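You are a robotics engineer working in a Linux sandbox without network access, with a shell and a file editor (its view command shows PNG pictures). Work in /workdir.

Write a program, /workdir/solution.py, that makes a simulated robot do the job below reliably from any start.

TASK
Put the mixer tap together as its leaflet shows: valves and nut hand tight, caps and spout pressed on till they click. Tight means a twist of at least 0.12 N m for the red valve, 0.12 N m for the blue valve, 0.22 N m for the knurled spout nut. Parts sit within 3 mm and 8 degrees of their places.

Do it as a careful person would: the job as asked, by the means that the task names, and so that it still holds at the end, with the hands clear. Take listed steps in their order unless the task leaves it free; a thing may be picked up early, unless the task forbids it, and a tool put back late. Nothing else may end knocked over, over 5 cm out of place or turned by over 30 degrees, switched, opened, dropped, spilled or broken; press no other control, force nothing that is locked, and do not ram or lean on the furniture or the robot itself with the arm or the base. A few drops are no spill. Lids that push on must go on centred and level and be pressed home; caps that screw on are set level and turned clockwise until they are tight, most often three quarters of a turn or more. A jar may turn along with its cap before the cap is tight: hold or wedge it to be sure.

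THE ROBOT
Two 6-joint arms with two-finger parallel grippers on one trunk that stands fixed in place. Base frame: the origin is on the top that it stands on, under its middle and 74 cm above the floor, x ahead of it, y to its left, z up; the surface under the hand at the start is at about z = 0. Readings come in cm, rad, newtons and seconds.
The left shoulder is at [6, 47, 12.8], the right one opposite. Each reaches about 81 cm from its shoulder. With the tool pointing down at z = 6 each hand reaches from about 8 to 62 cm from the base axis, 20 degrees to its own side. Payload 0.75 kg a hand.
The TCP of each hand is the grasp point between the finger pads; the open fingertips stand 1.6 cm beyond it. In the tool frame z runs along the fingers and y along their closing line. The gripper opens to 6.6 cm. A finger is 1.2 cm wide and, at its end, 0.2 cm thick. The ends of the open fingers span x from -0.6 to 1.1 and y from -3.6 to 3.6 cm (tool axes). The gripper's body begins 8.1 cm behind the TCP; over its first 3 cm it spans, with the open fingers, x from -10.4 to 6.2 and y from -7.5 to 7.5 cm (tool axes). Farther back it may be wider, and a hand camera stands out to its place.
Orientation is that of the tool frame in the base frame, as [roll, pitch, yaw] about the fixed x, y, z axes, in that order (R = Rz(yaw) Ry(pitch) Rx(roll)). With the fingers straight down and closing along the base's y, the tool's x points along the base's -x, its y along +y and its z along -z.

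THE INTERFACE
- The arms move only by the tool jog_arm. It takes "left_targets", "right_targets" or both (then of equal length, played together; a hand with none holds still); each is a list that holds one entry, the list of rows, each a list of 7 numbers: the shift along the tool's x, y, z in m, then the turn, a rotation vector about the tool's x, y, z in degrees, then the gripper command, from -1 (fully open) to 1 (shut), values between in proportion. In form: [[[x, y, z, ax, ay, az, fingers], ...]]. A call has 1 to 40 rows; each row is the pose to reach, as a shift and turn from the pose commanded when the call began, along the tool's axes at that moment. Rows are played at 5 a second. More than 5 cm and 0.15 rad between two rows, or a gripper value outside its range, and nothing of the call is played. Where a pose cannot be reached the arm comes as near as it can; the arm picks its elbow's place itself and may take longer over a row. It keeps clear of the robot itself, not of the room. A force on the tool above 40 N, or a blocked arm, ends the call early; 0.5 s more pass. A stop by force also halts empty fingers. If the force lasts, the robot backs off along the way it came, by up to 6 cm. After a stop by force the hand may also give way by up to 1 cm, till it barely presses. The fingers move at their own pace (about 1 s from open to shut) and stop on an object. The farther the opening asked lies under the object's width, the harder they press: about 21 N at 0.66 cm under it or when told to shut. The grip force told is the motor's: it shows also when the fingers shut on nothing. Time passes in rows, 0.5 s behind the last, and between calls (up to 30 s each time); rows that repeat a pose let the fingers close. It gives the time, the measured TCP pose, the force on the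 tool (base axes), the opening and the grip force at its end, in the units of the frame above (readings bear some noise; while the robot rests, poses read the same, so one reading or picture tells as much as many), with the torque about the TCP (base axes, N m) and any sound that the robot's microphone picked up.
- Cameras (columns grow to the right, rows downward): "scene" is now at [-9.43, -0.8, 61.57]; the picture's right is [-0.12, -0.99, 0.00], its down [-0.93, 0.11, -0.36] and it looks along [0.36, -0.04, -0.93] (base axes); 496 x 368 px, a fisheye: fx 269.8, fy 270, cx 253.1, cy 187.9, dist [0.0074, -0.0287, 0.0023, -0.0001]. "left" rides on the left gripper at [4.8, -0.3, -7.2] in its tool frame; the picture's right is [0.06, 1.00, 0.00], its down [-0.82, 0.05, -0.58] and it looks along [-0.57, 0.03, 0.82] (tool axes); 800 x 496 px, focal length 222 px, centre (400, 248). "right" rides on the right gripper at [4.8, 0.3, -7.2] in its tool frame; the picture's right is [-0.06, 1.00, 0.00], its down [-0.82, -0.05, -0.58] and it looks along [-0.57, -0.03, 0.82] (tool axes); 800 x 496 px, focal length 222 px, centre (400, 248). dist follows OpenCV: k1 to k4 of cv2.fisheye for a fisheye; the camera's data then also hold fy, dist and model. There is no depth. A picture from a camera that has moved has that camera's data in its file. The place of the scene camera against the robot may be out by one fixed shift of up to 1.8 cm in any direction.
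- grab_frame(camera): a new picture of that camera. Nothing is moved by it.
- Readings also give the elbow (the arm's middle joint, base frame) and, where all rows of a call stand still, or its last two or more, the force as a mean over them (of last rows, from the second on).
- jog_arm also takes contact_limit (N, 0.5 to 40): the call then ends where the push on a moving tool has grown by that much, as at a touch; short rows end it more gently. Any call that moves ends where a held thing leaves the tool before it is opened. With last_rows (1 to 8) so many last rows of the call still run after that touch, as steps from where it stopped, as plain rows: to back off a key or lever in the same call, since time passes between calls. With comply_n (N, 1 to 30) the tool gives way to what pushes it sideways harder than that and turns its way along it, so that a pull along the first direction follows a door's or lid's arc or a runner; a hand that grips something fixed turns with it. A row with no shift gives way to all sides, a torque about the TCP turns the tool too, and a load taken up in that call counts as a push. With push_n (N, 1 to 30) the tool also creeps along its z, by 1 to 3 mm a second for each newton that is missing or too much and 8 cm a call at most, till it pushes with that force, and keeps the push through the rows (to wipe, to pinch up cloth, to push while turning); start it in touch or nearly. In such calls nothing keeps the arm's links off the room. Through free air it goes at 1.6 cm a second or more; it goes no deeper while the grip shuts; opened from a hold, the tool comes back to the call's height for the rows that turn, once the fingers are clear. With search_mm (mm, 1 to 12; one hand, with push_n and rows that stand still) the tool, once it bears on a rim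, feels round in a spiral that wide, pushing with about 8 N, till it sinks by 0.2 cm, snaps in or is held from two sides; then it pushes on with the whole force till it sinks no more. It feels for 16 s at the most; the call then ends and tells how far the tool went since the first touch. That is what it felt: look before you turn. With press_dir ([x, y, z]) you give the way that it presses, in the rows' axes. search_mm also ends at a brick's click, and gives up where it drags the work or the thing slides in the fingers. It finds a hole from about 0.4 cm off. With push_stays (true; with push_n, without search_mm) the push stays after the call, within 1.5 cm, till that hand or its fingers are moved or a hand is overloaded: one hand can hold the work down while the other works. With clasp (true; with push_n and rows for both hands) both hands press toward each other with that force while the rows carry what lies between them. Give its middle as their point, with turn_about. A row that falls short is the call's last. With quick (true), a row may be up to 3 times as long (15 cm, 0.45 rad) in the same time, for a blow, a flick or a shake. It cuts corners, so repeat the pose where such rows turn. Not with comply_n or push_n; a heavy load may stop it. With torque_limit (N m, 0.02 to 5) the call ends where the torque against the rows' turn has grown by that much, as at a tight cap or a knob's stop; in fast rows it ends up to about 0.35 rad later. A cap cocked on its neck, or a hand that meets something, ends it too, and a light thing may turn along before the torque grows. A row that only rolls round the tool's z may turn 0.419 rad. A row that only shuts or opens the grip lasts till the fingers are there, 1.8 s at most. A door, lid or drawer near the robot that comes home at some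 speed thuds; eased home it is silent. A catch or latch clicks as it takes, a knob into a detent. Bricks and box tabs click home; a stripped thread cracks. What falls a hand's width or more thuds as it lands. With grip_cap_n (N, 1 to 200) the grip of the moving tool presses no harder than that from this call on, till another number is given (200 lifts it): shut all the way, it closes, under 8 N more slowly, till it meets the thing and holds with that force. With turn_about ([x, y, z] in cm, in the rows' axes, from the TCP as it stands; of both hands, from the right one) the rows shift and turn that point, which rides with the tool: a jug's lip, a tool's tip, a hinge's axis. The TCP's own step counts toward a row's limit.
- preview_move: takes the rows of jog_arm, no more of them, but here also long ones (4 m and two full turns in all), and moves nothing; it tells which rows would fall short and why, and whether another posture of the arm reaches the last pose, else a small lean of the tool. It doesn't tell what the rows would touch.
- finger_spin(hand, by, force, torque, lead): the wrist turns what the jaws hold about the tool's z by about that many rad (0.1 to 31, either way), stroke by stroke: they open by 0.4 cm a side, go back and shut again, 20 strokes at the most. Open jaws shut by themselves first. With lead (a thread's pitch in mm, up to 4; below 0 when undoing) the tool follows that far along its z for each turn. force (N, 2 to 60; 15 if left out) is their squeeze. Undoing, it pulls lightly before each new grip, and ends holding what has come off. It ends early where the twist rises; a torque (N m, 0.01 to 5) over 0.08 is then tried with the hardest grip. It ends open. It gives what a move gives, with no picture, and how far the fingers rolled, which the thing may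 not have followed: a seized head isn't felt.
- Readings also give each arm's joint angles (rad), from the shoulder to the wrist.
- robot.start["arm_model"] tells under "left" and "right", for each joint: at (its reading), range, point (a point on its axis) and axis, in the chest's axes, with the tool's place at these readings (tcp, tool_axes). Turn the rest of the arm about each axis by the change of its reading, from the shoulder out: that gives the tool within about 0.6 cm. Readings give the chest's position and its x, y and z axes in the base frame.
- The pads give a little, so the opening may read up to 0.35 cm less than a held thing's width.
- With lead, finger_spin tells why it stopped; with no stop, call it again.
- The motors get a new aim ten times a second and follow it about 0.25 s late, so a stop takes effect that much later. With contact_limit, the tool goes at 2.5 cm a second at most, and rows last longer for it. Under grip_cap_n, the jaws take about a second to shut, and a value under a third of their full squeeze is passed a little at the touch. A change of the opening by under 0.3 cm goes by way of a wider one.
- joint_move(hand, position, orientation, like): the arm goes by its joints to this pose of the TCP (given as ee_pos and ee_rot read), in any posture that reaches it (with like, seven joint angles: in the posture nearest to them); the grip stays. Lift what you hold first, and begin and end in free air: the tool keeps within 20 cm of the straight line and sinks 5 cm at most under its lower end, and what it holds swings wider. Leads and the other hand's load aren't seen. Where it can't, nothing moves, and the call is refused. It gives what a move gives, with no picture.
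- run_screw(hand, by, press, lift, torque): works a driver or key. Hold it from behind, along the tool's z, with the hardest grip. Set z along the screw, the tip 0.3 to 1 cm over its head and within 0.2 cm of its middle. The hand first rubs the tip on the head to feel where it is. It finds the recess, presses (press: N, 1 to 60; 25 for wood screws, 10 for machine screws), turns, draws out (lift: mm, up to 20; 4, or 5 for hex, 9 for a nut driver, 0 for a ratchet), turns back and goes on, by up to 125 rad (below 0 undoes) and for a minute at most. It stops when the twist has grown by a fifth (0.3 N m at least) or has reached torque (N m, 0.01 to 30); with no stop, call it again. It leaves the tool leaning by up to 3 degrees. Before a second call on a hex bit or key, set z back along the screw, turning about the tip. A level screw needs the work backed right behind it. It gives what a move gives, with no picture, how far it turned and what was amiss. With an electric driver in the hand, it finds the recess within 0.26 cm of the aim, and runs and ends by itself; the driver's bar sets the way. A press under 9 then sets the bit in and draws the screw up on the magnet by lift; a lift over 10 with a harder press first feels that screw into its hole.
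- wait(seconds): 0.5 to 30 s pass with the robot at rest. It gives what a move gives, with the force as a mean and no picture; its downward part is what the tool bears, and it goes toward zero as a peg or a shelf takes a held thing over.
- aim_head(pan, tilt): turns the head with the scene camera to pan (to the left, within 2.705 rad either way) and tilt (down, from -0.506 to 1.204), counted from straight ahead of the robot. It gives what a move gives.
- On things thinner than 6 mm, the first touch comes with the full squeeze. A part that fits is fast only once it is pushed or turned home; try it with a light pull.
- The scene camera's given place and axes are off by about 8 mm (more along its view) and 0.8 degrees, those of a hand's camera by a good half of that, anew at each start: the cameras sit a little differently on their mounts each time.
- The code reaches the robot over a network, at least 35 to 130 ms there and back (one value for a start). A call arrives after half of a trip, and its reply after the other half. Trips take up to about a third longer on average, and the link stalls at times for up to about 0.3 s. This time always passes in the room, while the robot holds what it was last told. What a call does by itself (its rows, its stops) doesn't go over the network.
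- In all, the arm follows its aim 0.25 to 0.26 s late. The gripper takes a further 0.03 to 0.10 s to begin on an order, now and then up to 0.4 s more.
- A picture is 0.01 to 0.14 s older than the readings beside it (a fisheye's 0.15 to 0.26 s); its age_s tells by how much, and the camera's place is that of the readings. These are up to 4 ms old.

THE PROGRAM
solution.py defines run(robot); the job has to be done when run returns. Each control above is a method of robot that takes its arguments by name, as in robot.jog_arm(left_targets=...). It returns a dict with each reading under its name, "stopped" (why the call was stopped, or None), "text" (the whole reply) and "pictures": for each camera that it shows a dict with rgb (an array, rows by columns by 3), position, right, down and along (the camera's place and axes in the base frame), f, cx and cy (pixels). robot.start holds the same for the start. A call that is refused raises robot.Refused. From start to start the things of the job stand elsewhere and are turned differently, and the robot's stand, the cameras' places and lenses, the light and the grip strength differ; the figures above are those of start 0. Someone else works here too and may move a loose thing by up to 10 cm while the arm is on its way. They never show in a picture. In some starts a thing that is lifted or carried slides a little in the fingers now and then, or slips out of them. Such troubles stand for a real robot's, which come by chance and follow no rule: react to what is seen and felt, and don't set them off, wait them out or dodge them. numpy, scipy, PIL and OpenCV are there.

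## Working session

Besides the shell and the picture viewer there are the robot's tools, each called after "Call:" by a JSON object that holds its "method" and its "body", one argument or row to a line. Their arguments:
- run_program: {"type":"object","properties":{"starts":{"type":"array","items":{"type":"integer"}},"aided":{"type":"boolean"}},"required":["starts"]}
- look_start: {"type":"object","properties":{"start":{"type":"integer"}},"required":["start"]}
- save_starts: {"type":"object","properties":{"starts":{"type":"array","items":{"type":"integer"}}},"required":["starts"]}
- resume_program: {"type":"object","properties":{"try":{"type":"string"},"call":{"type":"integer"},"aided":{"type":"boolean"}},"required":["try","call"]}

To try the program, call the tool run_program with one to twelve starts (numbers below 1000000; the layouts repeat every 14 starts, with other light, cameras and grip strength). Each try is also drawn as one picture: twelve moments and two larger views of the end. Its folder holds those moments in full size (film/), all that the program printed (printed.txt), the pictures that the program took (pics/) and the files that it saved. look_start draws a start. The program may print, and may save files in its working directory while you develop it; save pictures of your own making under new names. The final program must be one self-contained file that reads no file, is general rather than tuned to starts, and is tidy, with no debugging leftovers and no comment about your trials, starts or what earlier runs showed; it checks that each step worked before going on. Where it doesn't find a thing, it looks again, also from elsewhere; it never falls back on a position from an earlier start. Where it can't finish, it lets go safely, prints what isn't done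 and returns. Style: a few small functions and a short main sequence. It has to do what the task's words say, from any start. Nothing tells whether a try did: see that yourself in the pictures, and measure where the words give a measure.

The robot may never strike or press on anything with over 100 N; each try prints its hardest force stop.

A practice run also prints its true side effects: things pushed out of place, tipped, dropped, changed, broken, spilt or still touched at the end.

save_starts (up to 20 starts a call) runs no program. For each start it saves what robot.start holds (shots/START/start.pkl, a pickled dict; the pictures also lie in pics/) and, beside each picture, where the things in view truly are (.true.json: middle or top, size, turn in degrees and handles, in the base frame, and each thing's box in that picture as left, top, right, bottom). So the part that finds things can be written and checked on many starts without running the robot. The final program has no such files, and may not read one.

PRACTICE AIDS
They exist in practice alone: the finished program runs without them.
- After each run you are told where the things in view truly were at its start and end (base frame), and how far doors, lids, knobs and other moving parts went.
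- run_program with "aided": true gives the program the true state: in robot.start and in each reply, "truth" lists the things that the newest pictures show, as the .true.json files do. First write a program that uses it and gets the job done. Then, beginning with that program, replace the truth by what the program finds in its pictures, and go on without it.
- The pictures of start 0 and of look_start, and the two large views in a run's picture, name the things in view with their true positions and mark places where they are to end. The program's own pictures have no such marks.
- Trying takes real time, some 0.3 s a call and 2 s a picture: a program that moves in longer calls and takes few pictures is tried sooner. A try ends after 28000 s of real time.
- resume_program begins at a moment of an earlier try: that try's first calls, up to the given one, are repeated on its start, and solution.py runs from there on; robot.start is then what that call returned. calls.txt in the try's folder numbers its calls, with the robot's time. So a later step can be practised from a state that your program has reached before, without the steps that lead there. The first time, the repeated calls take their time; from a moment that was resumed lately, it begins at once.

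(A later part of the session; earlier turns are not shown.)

```bash
cd /workdir; ls; ls src dev; wc -l src/*.py; cat build.sh
```

```text
build.sh
data
dev
pics
runs
shots
solution.py
src
start0
tmp
dev:
__pycache__
aid.py
an1.py
an2.py
an3.py
arm0.py
ba.py
cal1.py
cal2.py
cal3.py
cal4.py
cal5.py
core.py
data.py
det.py
exp.py
fing.py
geo0.py
harness.py
jig0.py
jig1.py
jig2.py
jig3.py
kin.py
meas.py
mont.py
off.py
offb.py
plot.py
probe.py
servo.py
sheet.py
show.sh
t.py
t2.py
vis.py

src:
10_geometry.py
20_vision.py
30_models.py
40_arm.py
50_calibration.py
55_finding.py
60_planning.py
65_bench.py
70_handling.py
80_assembly.py
   75 src/10_geometry.py
  254 src/20_vision.py
  139 src/30_models.py
  180 src/40_arm.py
   83 src/50_calibration.py
  145 src/55_finding.py
  141 src/60_planning.py
  132 src/65_bench.py
   79 src/70_handling.py
  170 src/80_assembly.py
 1398 total
#!/bin/bash
cd /workdir && cat src/*.py > dev/core.py && python -c "import sys; sys.path.insert(0,'dev'); import core" && wc -l dev/core.py
```

```bash
cd /workdir; cat src/10_geometry.py src/20_vision.py src/30_models.py
```

```text
"""Puts the mixer tap together as its leaflet shows. Lengths are in cm, angles in rad."""
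import collections
import copy
import itertools

import cv2
import numpy as np
from numpy.linalg import inv, norm
from scipy import ndimage
from scipy.optimize import least_squares
from scipy.spatial import ConvexHull
from scipy.spatial.transform import Rotation


class Trouble(Exception):
    """A step that did not work."""


class Dropped(Trouble):
    """A part has left the fingers."""


# ---------------------------------------------------------------- geometry

def frame(place=(0, 0, 0), turn=(0, 0, 0)):
    """The pose of a place and a rotation vector. Like the helpers below, it also takes stacks."""
    place, turn = np.broadcast_arrays(np.asarray(place, float), np.asarray(turn, float))
    pose = np.zeros(place.shape[:-1] + (4, 4))
    pose[..., :3, :3] = Rotation.from_rotvec(turn.reshape(-1, 3).copy()).as_matrix().reshape(place.shape + (3,))
    pose[..., :3, 3] = place
    pose[..., 3, 3] = 1
    return pose


def about(axis, angle):
    return frame(turn=np.multiply.outer(angle, np.eye(3)["xyz".index(axis)]))


def up(height):
    return frame((0, 0, height))


def twist(vector):
    return frame(vector[..., :3], vector[..., 3:6])


def untwist(pose):
    turn = Rotation.from_matrix(pose[..., :3, :3]).as_rotvec()
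    return np.concatenate([pose[..., :3, 3], turn], -1)


def apply(pose, points):
    return np.asarray(points, float) @ np.swapaxes(pose[..., :3, :3], -1, -2) + pose[..., None, :3, 3]


def unit(vector):
    return vector / (norm(vector, axis=-1, keepdims=True) + 1e-12)


def heading(pose):
    return np.arctan2(pose[..., 1, 0], pose[..., 0, 0])


def wrap(angle, period=2 * np.pi):
    return (angle + period / 2) % period - period / 2


def lattice(*axes):
    return np.array(list(itertools.product(*axes)), float)


def pointing(place, yaw=0.0, lean=0.0):
    """A tool pose with the fingers down; a lean turns them towards the heading `yaw`."""
    return frame(place) @ about("z", yaw) @ about("y", np.pi - lean)


# ---------------------------------------------------------------- pictures and edge models

class Picture:
    """A picture, its lens, the camera's pose, and the mask of what the fingers leave free."""

    def __init__(self, data):
        self.image = cv2.GaussianBlur(data["rgb"], (0, 0), 0.6)
        self.focal = np.array([data["f"], data.get("fy", data["f"])])
        self.centre = np.array([data["cx"], data["cy"]]) - 0.5
        self.fisheye = [*data["dist"][::-1], 1] if "dist" in data else None
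        self.pose = np.eye(4)
        self.pose[:3] = np.column_stack([data[key] for key in ("right", "down", "along", "position")])
        self.pose = twist(untwist(self.pose))
        self.free = np.pad(np.ones(np.array(self.image.shape[:2]) - 6, "u1"), 3)

    def lens(self, points):
        if self.fisheye is None:
            return points[..., :2] / np.maximum(points[..., 2:], 0.01) * self.focal + self.centre
        radius = norm(points[..., :2], axis=-1, keepdims=True) + 1e-9
        angle = np.arctan2(radius, points[..., 2:])
        bent = np.where(angle < 1.3, angle * np.polyval(self.fisheye, angle ** 2), 9)
        return points[..., :2] / radius * bent * self.focal + self.centre

    def project(self, points):
        return self.lens((points - self.pose[:3, 3]) @ self.pose[:3, :3])

    def rays(self, pixels):
        flat = (pixels - self.centre) / self.focal
        if self.fisheye is not None:
            angle = radius = norm(flat, axis=-1, keepdims=True) + 1e-9
            for _ in range(5):
                angle = radius / np.polyval(self.fisheye, angle ** 2)
            flat = flat / radius * np.tan(np.minimum(angle, 1.5))
        return unit(np.concatenate([flat, np.ones_like(flat[..., :1])], -1)) @ self.pose[:3, :3].T

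    def hide(self, solids, pose, margin=4):
        for solid in solids:
            outline = cv2.convexHull(np.clip(self.project(apply(pose, solid.points)), -3e3, 3e3).round().astype("i4"))
            cv2.fillConvexPoly(self.free, outline, 0)
            cv2.polylines(self.free, [outline], True, 0, 2 * margin)


def sample(image, pixels):
    """The image's values at pixel positions of any shape; zero outside."""
    flat = np.clip(pixels, -9, 9999).astype("f4").reshape(-1, 2)
    padded = np.pad(flat, ((0, -len(flat) % 512), (0, 0))).reshape(-1, 512, 2)
    values = cv2.remap(image, padded, None, cv2.INTER_LINEAR)
    return values.reshape(-1, *image.shape[2:])[:len(flat)].reshape(pixels.shape[:-1] + image.shape[2:])


COLOURS = dict(wood=(190, 140, 80), brass=(190, 150, 50), red=(190, 40, 35), blue=(45, 85, 175),
               green=(50, 150, 60), white=(215, 215, 210), table=(150, 155, 158),
               black=None, bore=None, chrome=None, rim=None)
MATERIALS = list(COLOURS)


def contrast(inner, outer):
    """The change of colour across an edge between two materials; NaN where it may be any."""
    pair = {inner, outer}
    if inner == outer:
        return np.zeros(3)
    if pair & {"black", "bore"}:
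        return np.full(3, -1 / 3 if inner in ("black", "bore") else 1 / 3)
    if pair & {"chrome", "rim"} or pair in ({"wood", "brass"}, {"white", "table"}):
        return np.full(3, np.nan)
    first, second = np.array(COLOURS[inner], float), np.array(COLOURS[outer], float)
    change, mean = first / first.sum() - second / second.sum(), unit(first + second)
    return 1.2 * unit(change - mean * (change @ mean))


CONTRASTS = np.array([[contrast(inner, outer) for outer in MATERIALS] for inner in MATERIALS])


class Solid:
    """A convex piece of one material."""

    def __init__(self, material, points):
        self.material = MATERIALS.index(material)
        self.points = np.asarray(points, float)
        planes = ConvexHull(self.points).equations
        self.planes = planes[np.unique(planes.round(5), axis=0, return_index=True)[1]]
        self.middle = self.points.mean(0)
        self.radius = norm(self.points - self.middle, axis=1).max()

    def moved(self, pose):
        solid = copy.copy(self)
        solid.points, solid.planes, solid.middle = apply(pose, self.points), self.planes @ inv(pose), apply(pose, [self.middle])[0]
        return solid


def circle(radius, z=0.0, sides=32, y=0.0):
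    angles = np.arange(sides) * 2 * np.pi / sides
    return np.column_stack([radius * np.cos(angles), y + radius * np.sin(angles), np.full(sides, z)])


def lathe(material, *profile, **options):
    return Solid(material, np.vstack([circle(radius, z, **options) for radius, z in profile]))


def cylinder(material, radius, bottom, top, **options):
    return lathe(material, (radius, bottom), (radius, top), **options)


def disc(material, radius, z, **options):
    return cylinder(material, radius, z, z + 0.01, **options)


def box(material, xs, ys, zs):
    return Solid(material, lattice(xs, ys, zs))


def first_hits(solids, eye, rays):
    """For each ray the index of the first solid that it meets, or -1."""
    depth, which = np.full(len(rays), np.inf), np.full(len(rays), -1)
    for index, solid in enumerate(solids):
        offset = solid.middle - eye
        near = np.flatnonzero(offset @ offset - (rays @ offset) ** 2 < solid.radius ** 2)
        slope = rays[near] @ solid.planes[:, :3].T + 1e-12
        reach = -(solid.planes[:, :3] @ eye + solid.planes[:, 3]) / slope
        enter, leave = np.where(slope < 0, reach, 0).max(1), np.where(slope > 0, reach, np.inf).min(1)
        hit = (enter < leave) & (enter < depth[near])
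        depth[near[hit]], which[near[hit]] = enter[hit], index
    return which


def silhouette(solid, eye, step):
    """Points on the solid's outline as seen from the eye, `step` rad apart, and their tangents."""
    offsets = solid.points - eye
    ahead = -solid.planes[np.argmax(solid.planes[:, :3] @ eye + solid.planes[:, 3]), :3]
    across = unit(np.cross(ahead, (0.3, 0.5, 0.81)))
    flat = offsets @ np.column_stack([across, np.cross(ahead, across)]) / np.maximum(offsets @ ahead, 1e-3)[:, None]
    corners = solid.points[cv2.convexHull(flat.astype("f4"), returnPoints=False)[:, 0]]
    sides = np.roll(corners, -1, 0) - corners
    along = np.r_[0, np.cumsum(norm(np.cross(sides, unit(corners - eye)), axis=1) / norm(corners + sides / 2 - eye, axis=1))]
    share, side = np.modf(np.interp(np.arange(step / 2, along[-1], step), along, np.arange(len(along))))
    side = side.astype(int)
    return corners[side] + sides[side] * share[:, None], unit(sides[side])


def visible_edges(picture, solids, pose, gap, others=(), ground="table"):
    """Points on the model's edges that the picture shows, their normals in it and their contrasts."""
    eye = (inv(pose) @ picture.pose)[:3, 3]
    outlines = [silhouette(solid, eye, gap / picture.focal[0]) for solid in solids]
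    owner = np.repeat(np.arange(len(solids)), [len(points) for points, _ in outlines])
    points, tangents = map(np.vstack, zip(*outlines))
    pixels = picture.project(apply(pose, points))
    normals = unit(picture.project(apply(pose, points + 0.01 * tangents)) - pixels)[:, ::-1] * (1, -1)
    rays = picture.rays(np.vstack([pixels - 0.5 * normals, pixels + 1.2 * normals])) @ pose[:3, :3]
    inner, outer = first_hits([*solids, *others], eye, rays).reshape(2, -1)
    materials = np.array([solid.material for solid in (*solids, *others)] + [MATERIALS.index(ground)])
    contrasts = CONTRASTS[materials[inner], materials[outer]]
    seen = (inner == owner) & (contrasts != 0).any(1) & (sample(picture.free, pixels) > 0)
    return points[seen], normals[seen], contrasts[seen]


def edge_strength(picture, pixels, normals, contrasts, reach):
    """How clear an edge there is at each pixel step along each normal."""
    line = pixels[:, None] + np.arange(-reach - 1, reach + 2)[:, None] * normals[:, None]
    aside = normals[:, None, ::-1] * (1, -1)
    colours = sample(picture.image, np.stack([line - aside, line, line + aside])).mean(0)
    change = (colours[:, :-2] - colours[:, 2:]) / (colours[:, 1:-1].mean(2, keepdims=True) / 2 + 60)
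    signed = np.einsum("nkc,nc->nk", change, contrasts)
    strength = np.where(np.isnan(signed), norm(change, axis=2) / 2, np.maximum(signed, 0))
    return strength * sample(picture.free, line[:, 1:-1])


def nearest_edges(picture, pixels, normals, contrasts, reach):
    """The distance along each normal to the likeliest edge in the picture, and its weight."""
    strength = edge_strength(picture, pixels, normals, contrasts, reach + 1)
    before, here, after = strength[:, :-2], strength[:, 1:-1], strength[:, 2:]
    steps = np.arange(-reach, reach + 1)
    weights = np.where((here > before) & (here >= after) & (here > 0.03), here / (here + 0.15), 0)
    best = np.arange(len(pixels)), (weights * np.exp(-(steps / reach) ** 2)).argmax(1)
    fraction = 0.5 * (before - after)[best] / ((before - 2 * here + after)[best] - 1e-9)
    return steps[best[1]] + np.clip(fraction, -0.5, 0.5), weights[best]


class Fit:
    """A model's pose, refined until its edges lie on those of the pictures.

    `spread` tells how far off the guess may be, as shifts along and turns about the pivot's axes.
    """

    def __init__(self, pictures, solids, guess, spread, reaches=(8, 5, 3, 2, 2), gap=3.0, pivot=None, **scene):
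        pivot = guess if pivot is None else pivot
        prior, change, local = np.diag(1 / np.maximum(spread, 1e-5) ** 2), np.zeros(6), inv(pivot) @ guess
        self.pose, self.quality, self.count, self.information = guess, 0.0, 0, np.zeros((6, 6))
        for reach in reaches:
            nearby = pivot @ twist(change + np.vstack([np.zeros(6), 1e-4 * np.eye(6)])) @ local
            rows = np.vstack([self.compare(picture, solids, nearby, reach, gap, scene) for picture in pictures])
            if len(rows) < 8:
                self.quality = 0.0
                return
            slopes, distances, weights = rows[:, :6], rows[:, 6], rows[:, 7]
            step = np.zeros(6)
            for share in (1.0, 0.6, 0.4, 0.3):
                misses = (distances - slopes @ step) / max(share * reach, 0.7)
                trust = weights / (1 + misses ** 2) ** 2 / (2 + 0.04 * reach ** 2)
                self.information = slopes.T @ (slopes * trust[:, None])
                step = np.linalg.solve(self.information + prior, slopes.T @ (trust * distances) - prior @ change)
            change = change + step
            self.pose, self.count = pivot @ twist(change) @ local, len(rows)
            self.quality = np.mean(weights * np.exp(-0.5 * (distances - slopes @ step) ** 2))

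    @staticmethod
    def compare(picture, solids, nearby, reach, gap, scene):
        points, normals, contrasts = visible_edges(picture, solids, nearby[0], gap, **scene)
        if not len(points):
            return np.zeros((0, 8))
        pixels = picture.project(apply(nearby, points))
        slopes = ((pixels[1:] - pixels[0]) * normals).sum(2).T / 1e-4
        return np.column_stack([slopes, *nearest_edges(picture, pixels[0], normals, contrasts, reach)])


def scan(picture, solids, guess, shifts, span=1.5, **scene):
    """For each shift of the guess, how well the model's edges lie on the picture's, and what share of them is in view."""
    size = max(norm(solid.middle[:2]) + solid.radius for solid in solids) * picture.focal[0] / norm((guess - picture.pose)[:3, 3])
    points, normals, contrasts = visible_edges(picture, solids, guess, max(size / 5, 2), **scene)
    if len(points) < 6:
        return np.zeros((2, len(shifts)))
    pixels = picture.project(apply(guess, points) + shifts[:, None])
    steps = span * np.array([-normals, normals, normals[:, ::-1] * (1, -1), normals[:, ::-1] * (-1, 1)])
    inner, outer, ahead, behind = sample(picture.image, pixels + steps[:, None]).astype("f4")
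    scale = (inner + outer).sum(2) / 12 + 60
    signed = np.einsum("snc,nc->sn", inner - outer, contrasts.astype("f4"))
    strength = np.where(np.isnan(signed), (norm(inner - outer, axis=2) - norm(ahead - behind, axis=2)) / 2, signed).clip(0) / scale
    free = sample(picture.free, pixels)
    return (free * strength / (strength + 0.15)).sum(1) / (free.sum(1) + 3), free.mean(1)


def colour_masks(picture):
    logs = np.log(picture.image.astype("f4") + 12)
    red_green, green_blue = logs[..., 0] - logs[..., 1], logs[..., 1] - logs[..., 2]
    red = (red_green > 0.75) & (green_blue < 0.4)
    blue = (red_green + green_blue < -0.6) & (green_blue < -0.25)
    wood = (red_green + green_blue > 0.4) & (red_green > 0) & ~red
    dark = picture.image.max(2) < 90
    return dict(red=red, blue=blue, wood=wood, table=~(red | blue | wood), dark=dark, light=~dark)


def colour_search(picture, probes, guess, spread, pivot, seed=0):
    """The pose near the guess that puts most of the probe points on their colours."""
    masks, random, best = colour_masks(picture), np.random.default_rng(seed), np.zeros(6)
    for blur, share in ((10, 1), (6, 0.5), (4, 0.25), (2, 0.12), (1.5, 0.06)):
        changes = np.vstack([best, best + random.normal(size=(1500, 6)) * spread * share])
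        poses = pivot @ twist(changes) @ inv(pivot) @ guess
        scores = -0.3 * ((changes / np.maximum(spread, 1e-9)) ** 2).sum(1)
        for colour, points, weight in probes:
            mask = cv2.GaussianBlur(((masks[colour] - 0.3) * picture.free).astype("f4"), (0, 0), blur)
            scores += weight * sample(mask, picture.project(apply(poses, points))).sum(1)
        best = changes[scores.argmax()]
    return pivot @ twist(best) @ inv(pivot) @ guess


# ---------------------------------------------------------------- the shapes of things

PORT_SPACING, BOARD_TOP, BAR_TOP, SHOULDER, LIP = 9.0, 2.52, 3.45, 6.0, 6.4
LEFT, MIDDLE, RIGHT = PORT_SPACING, 0.0, -PORT_SPACING
PLATE_TOP, STEM_TOP = 3.8, 11.7
TIP_MIDDLE, TIP_END, PAD = 0.33, 1.6, np.array([0.27, 0, 1.1])


def tube(material, radius, bend, angles, pose):
    """A tube bent round the y axis of the pose."""
    sections = apply(pose @ about("y", angles) @ frame((-bend, 0, 0)), circle(radius, sides=12))
    return [Solid(material, np.vstack(pair)) for pair in zip(sections, sections[1:])]


def port(y):
    return [cylinder("brass", 1.69, BAR_TOP, SHOULDER, y=y), disc("rim", 1.69, SHOULDER, y=y),
            cylinder("brass", 1.18, SHOULDER, LIP, y=y), disc("bore", 0.95, LIP, y=y)]


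def valve(colour):
    return [cylinder(colour, 0.83, 0, 0.35), cylinder("brass", 0.85, 0.35, 1.48), cylinder("brass", 1.55, 1.48, 1.77),
            cylinder(colour, 1.4, 1.77, 3.14, sides=6), cylinder("brass", 0.39, 3.14, 6.6, sides=16)]


def bush(colour):
    return [cylinder(colour, 0.85, 0, 1.4), disc("bore", 0.4, 1.4), disc("bore", 0.4, -0.01)]


def cap(colour):
    return [lathe(colour, (1.1, 0), (1.1, 0.63), (0.93, 1.13), (0.29, 1.25)), disc("bore", 0.5, -0.01)]


def spokes():
    pieces = cylinder("chrome", 0.38, 1, 2.16, sides=12), cylinder("chrome", 0.5, 2.16, 2.9, sides=12)
    return [piece.moved(up(1.08) @ about("z", quarter * np.pi / 2) @ about("y", np.pi / 2))
            for quarter in range(4) for piece in pieces]


def fingers(width, length=3.1):
    """The two fingers in the tool's frame, from their tips back to that length."""
    tip = np.array([(0.49, 0, 0), (-0.49, 0, 0), (0.49, 0.15, 0), (-0.49, 0.15, 0)])
    slopes = np.array([(0.81, 0.34, -3.1), (-1.17, 0.34, -3.1), (0.6, 1.41, -3.1), (-1.17, 1.41, -3.1)]) / 3.1
    points = np.vstack([tip, tip + slopes * length]) + (TIP_MIDDLE, width / 2, TIP_END)
    return [Solid("black", points * (1, side, 1)) for side in (-1, 1)]


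def knuckles(width):
    points = lattice((-2, 2.5), (1.6, 3.5), (-3.5, -5.5)) + (0, width / 2, 0)
    return [Solid("black", points * (1, side, 1)) for side in (-1, 1)]


def hand_balls(width):
    """Balls (x, y, z, radius) that fill the hand, in the tool's frame."""
    rise = np.array([0.15, 0.6, 1.2, 2, 3, 4.4, 6.2])
    radius = 0.1 + 0.24 * rise
    rows = [np.column_stack([x, side * (width / 2 + radius), TIP_END - rise, radius])
            for side in (-1, 1) for x in (radius - 0.16 - 0.38 * rise, 0.82 + 0.19 * rise - radius)]
    rail = [(0, y, -10, 2.2) for y in (-5.6, -3, 3, 5.6)]
    housing = [(x, 0, -11, 3) for x in (-7.8, -4, 0, 3.4)]
    return np.vstack([*rows, *rail, *housing, (-9, 0, -9.5, 1.4), (4.8, 0, -8.2, 1.6), (0, 0, -15.5, 4.5), (0, 0, -20, 4.5)])


ALL_ROUND = np.radians(np.arange(0, 360, 15))


class Kind:
    """A sort of part, with its foot at the origin.

    It is held `grip` above its foot, where it is `width` wide, from one of the `headings`. On the tap it passes
    over its place with its foot above `clear`, meets it at `entry`, is in it below `inside` and ends at `seat`.
    A `keyed` part has to end in line with the jig. After a fall it may lie at one of the `tilts`, in degrees.
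    """

    def __init__(self, name, solids, grip=0, width=0, entry=0, inside=0, seat=0, clear=0,
                 headings=ALL_ROUND, keyed=False, tilts=()):
        self.name, self.solids, self.grip, self.width = name, solids, grip, width
        self.entry, self.inside, self.seat, self.clear = entry, inside, seat, max(clear, entry)
        self.headings, self.keyed, self.round, self.tilts = np.array(headings), keyed, headings is ALL_ROUND, tilts
        self.points = np.vstack([solid.points for solid in solids])
        self.radius, self.height = norm(self.points[:, :2], axis=1).max(), self.points[:, 2].max()
        ends = zip(self.points.min(0), self.points.max(0))
        self.balls = lattice(*(np.linspace(low, high, int((high - low) / 2.5) + 2) for low, high in ends), [0.3])
        self.opening, self.waist = width + (1.8 if self.height > 1 else 1.25), min(grip, self.height / 2)
        self.colour = dict(brass="wood", white="chrome").get(MATERIALS[solids[0].material], MATERIALS[solids[0].material])

    def resting(self, tilt):
        """Its pose where it rests on the origin at that tilt."""
        turn = about("x", np.radians(tilt))
        points = apply(turn, self.points)
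        return frame(-np.r_[(points.min(0) + points.max(0))[:2] / 2, points[:, 2].min()]) @ turn


JIG = [box("wood", (-4.99, 4.82), (-14.35, 14.35), (0.08, BOARD_TOP)),
       box("red", (-4.6, -3.34), (6.6, 11.38), (BOARD_TOP, BOARD_TOP + 0.02)),
       box("blue", (-4.6, -3.34), (-11.38, -6.6), (BOARD_TOP, BOARD_TOP + 0.02)),
       box("brass", (-1.79, 1.79), (-11.42, 11.42), (BOARD_TOP, BAR_TOP)),
       *port(LEFT), *port(MIDDLE), *port(RIGHT)]
RACK = Kind("ring rack", [box("wood", (-2.2, 2.2), (-9, 9), (0, 0.35)), box("wood", (-0.6, 0.6), (-9, 9), (0, 1.5))], 1)
STAND = Kind("spout stand", [box("wood", (-19.35, 3.25), (-2.4, 2.4), (0, 2.9)), box("wood", (3.25, 11.5), (-2.4, 2.4), (0, 0.3)),
                             box("wood", (8.7, 10.7), (-1, 1), (0, 10.2)),
                             *[disc("bore", 1, 2.9).moved(frame((x, 0, 0))) for x in (-9.45, -16.45)]], 2)
LEAFLET = Kind("leaflet", [Solid("white", [(x, y, z) for x, z in ((0, 0), (13.4, 26.5), (19.3, 0)) for y in (-21, 21)])])

PLATE = Kind("cover plate", [box("chrome", (-2.6, 2.6), (-12.25, 12.25), (0, 1.29)),
                             box("rim", (-2.6, 2.6), (-12.25, 12.25), (1.29, 1.3)),
                             *[disc("chrome", 1.8, 1.3, y=y) for y in (LEFT, MIDDLE, RIGHT)]],
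             0.85, 5.2, 4.9, 2.95, BOARD_TOP, clear=LIP, headings=(-np.pi / 2, np.pi / 2), keyed=True)
SEAT = Kind("valve seat", bush("white"), 1.3, 1.7, LIP, 6.05, 3.6, tilts=[90])
LIMITER = Kind("flow limiter", bush("green"), 1.3, 1.7, LIP, 6.05, 3.6, tilts=[90])
RING = Kind("seal ring", tube("black", 0.2, 1.52, np.linspace(0, 2 * np.pi, 17), up(0.2) @ about("x", np.pi / 2)),
            0.5, 3.4, LIP, 6.22, 6.05)
RED_VALVE, BLUE_VALVE = (Kind(f"{colour} valve", valve(colour), 2.65, 2.5, LIP, 5.9, 5.1,
                              headings=np.arange(6) * np.pi / 3, tilts=[104]) for colour in ("red", "blue"))
NUT = Kind("spout nut", [lathe("brass", (2.08, 0), (2.2, 0.15), (2.2, 2.89)), lathe("rim", (2.2, 2.89), (1.71, 3.2)),
                         disc("bore", 0.94, 3.2), disc("rim", 1.8, -0.01)], 1.5, 4.4, 6.45, 5.1, 4.2, tilts=[90, 180])
SHROUD = Kind("valve shroud", [lathe("chrome", (2.2, 0), (1.95, 4.7)), lathe("rim", (1.95, 4.7), (1.47, 5)),
                               disc("chrome", 0.49, 5), disc("rim", 1.95, -0.01)],
              4.2, 4.0, 7.0, 4.2, PLATE_TOP, clear=STEM_TOP, tilts=[91, 180])
HANDLE = Kind("cross handle", [cylinder("chrome", 1.09, 0, 1.99), disc("rim", 1.09, 1.99), disc("chrome", 0.5, 2), *spokes()],
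              1.0, 2.5, STEM_TOP, 9.15, 8.8, headings=(np.arange(4) + 0.5) * np.pi / 2, keyed=True)
RED_CAP, BLUE_CAP = (Kind(f"{colour} index cap", cap(colour), 0.7, 2.2, STEM_TOP, 11.4, 10.9, tilts=[180])
                     for colour in ("red", "blue"))
SPOUT = Kind("spout", [cylinder("chrome", 0.85, 0, 2.3), cylinder("rim", 1.35, 2.3, 2.6), cylinder("chrome", 0.94, 2.6, 11.2),
                       *tube("chrome", 0.94, 4.85, np.linspace(0, np.pi, 9), frame((4.85, 0, 11.2))),
                       cylinder("chrome", 0.94, 9.6, 11.2).moved(frame((9.7, 0, 0)))],
             11.0, 1.9, 7.4, 5.9, 5.1, headings=[0], keyed=True, tilts=[-90, 90])


class Part:
    def __init__(self, kind, pose):
        self.kind, self.fitted = kind, False
        self.put(pose)

    def put(self, pose):
        self.pose, self.solids = pose, [solid.moved(pose) for solid in self.kind.solids]
        self.upright = pose[2, 2] > 0.85
        self.hulls = [Solid("black", np.vstack([solid.points, solid.points * (1, 1, 0) - (0, 0, 1)])) for solid in self.solids]
```

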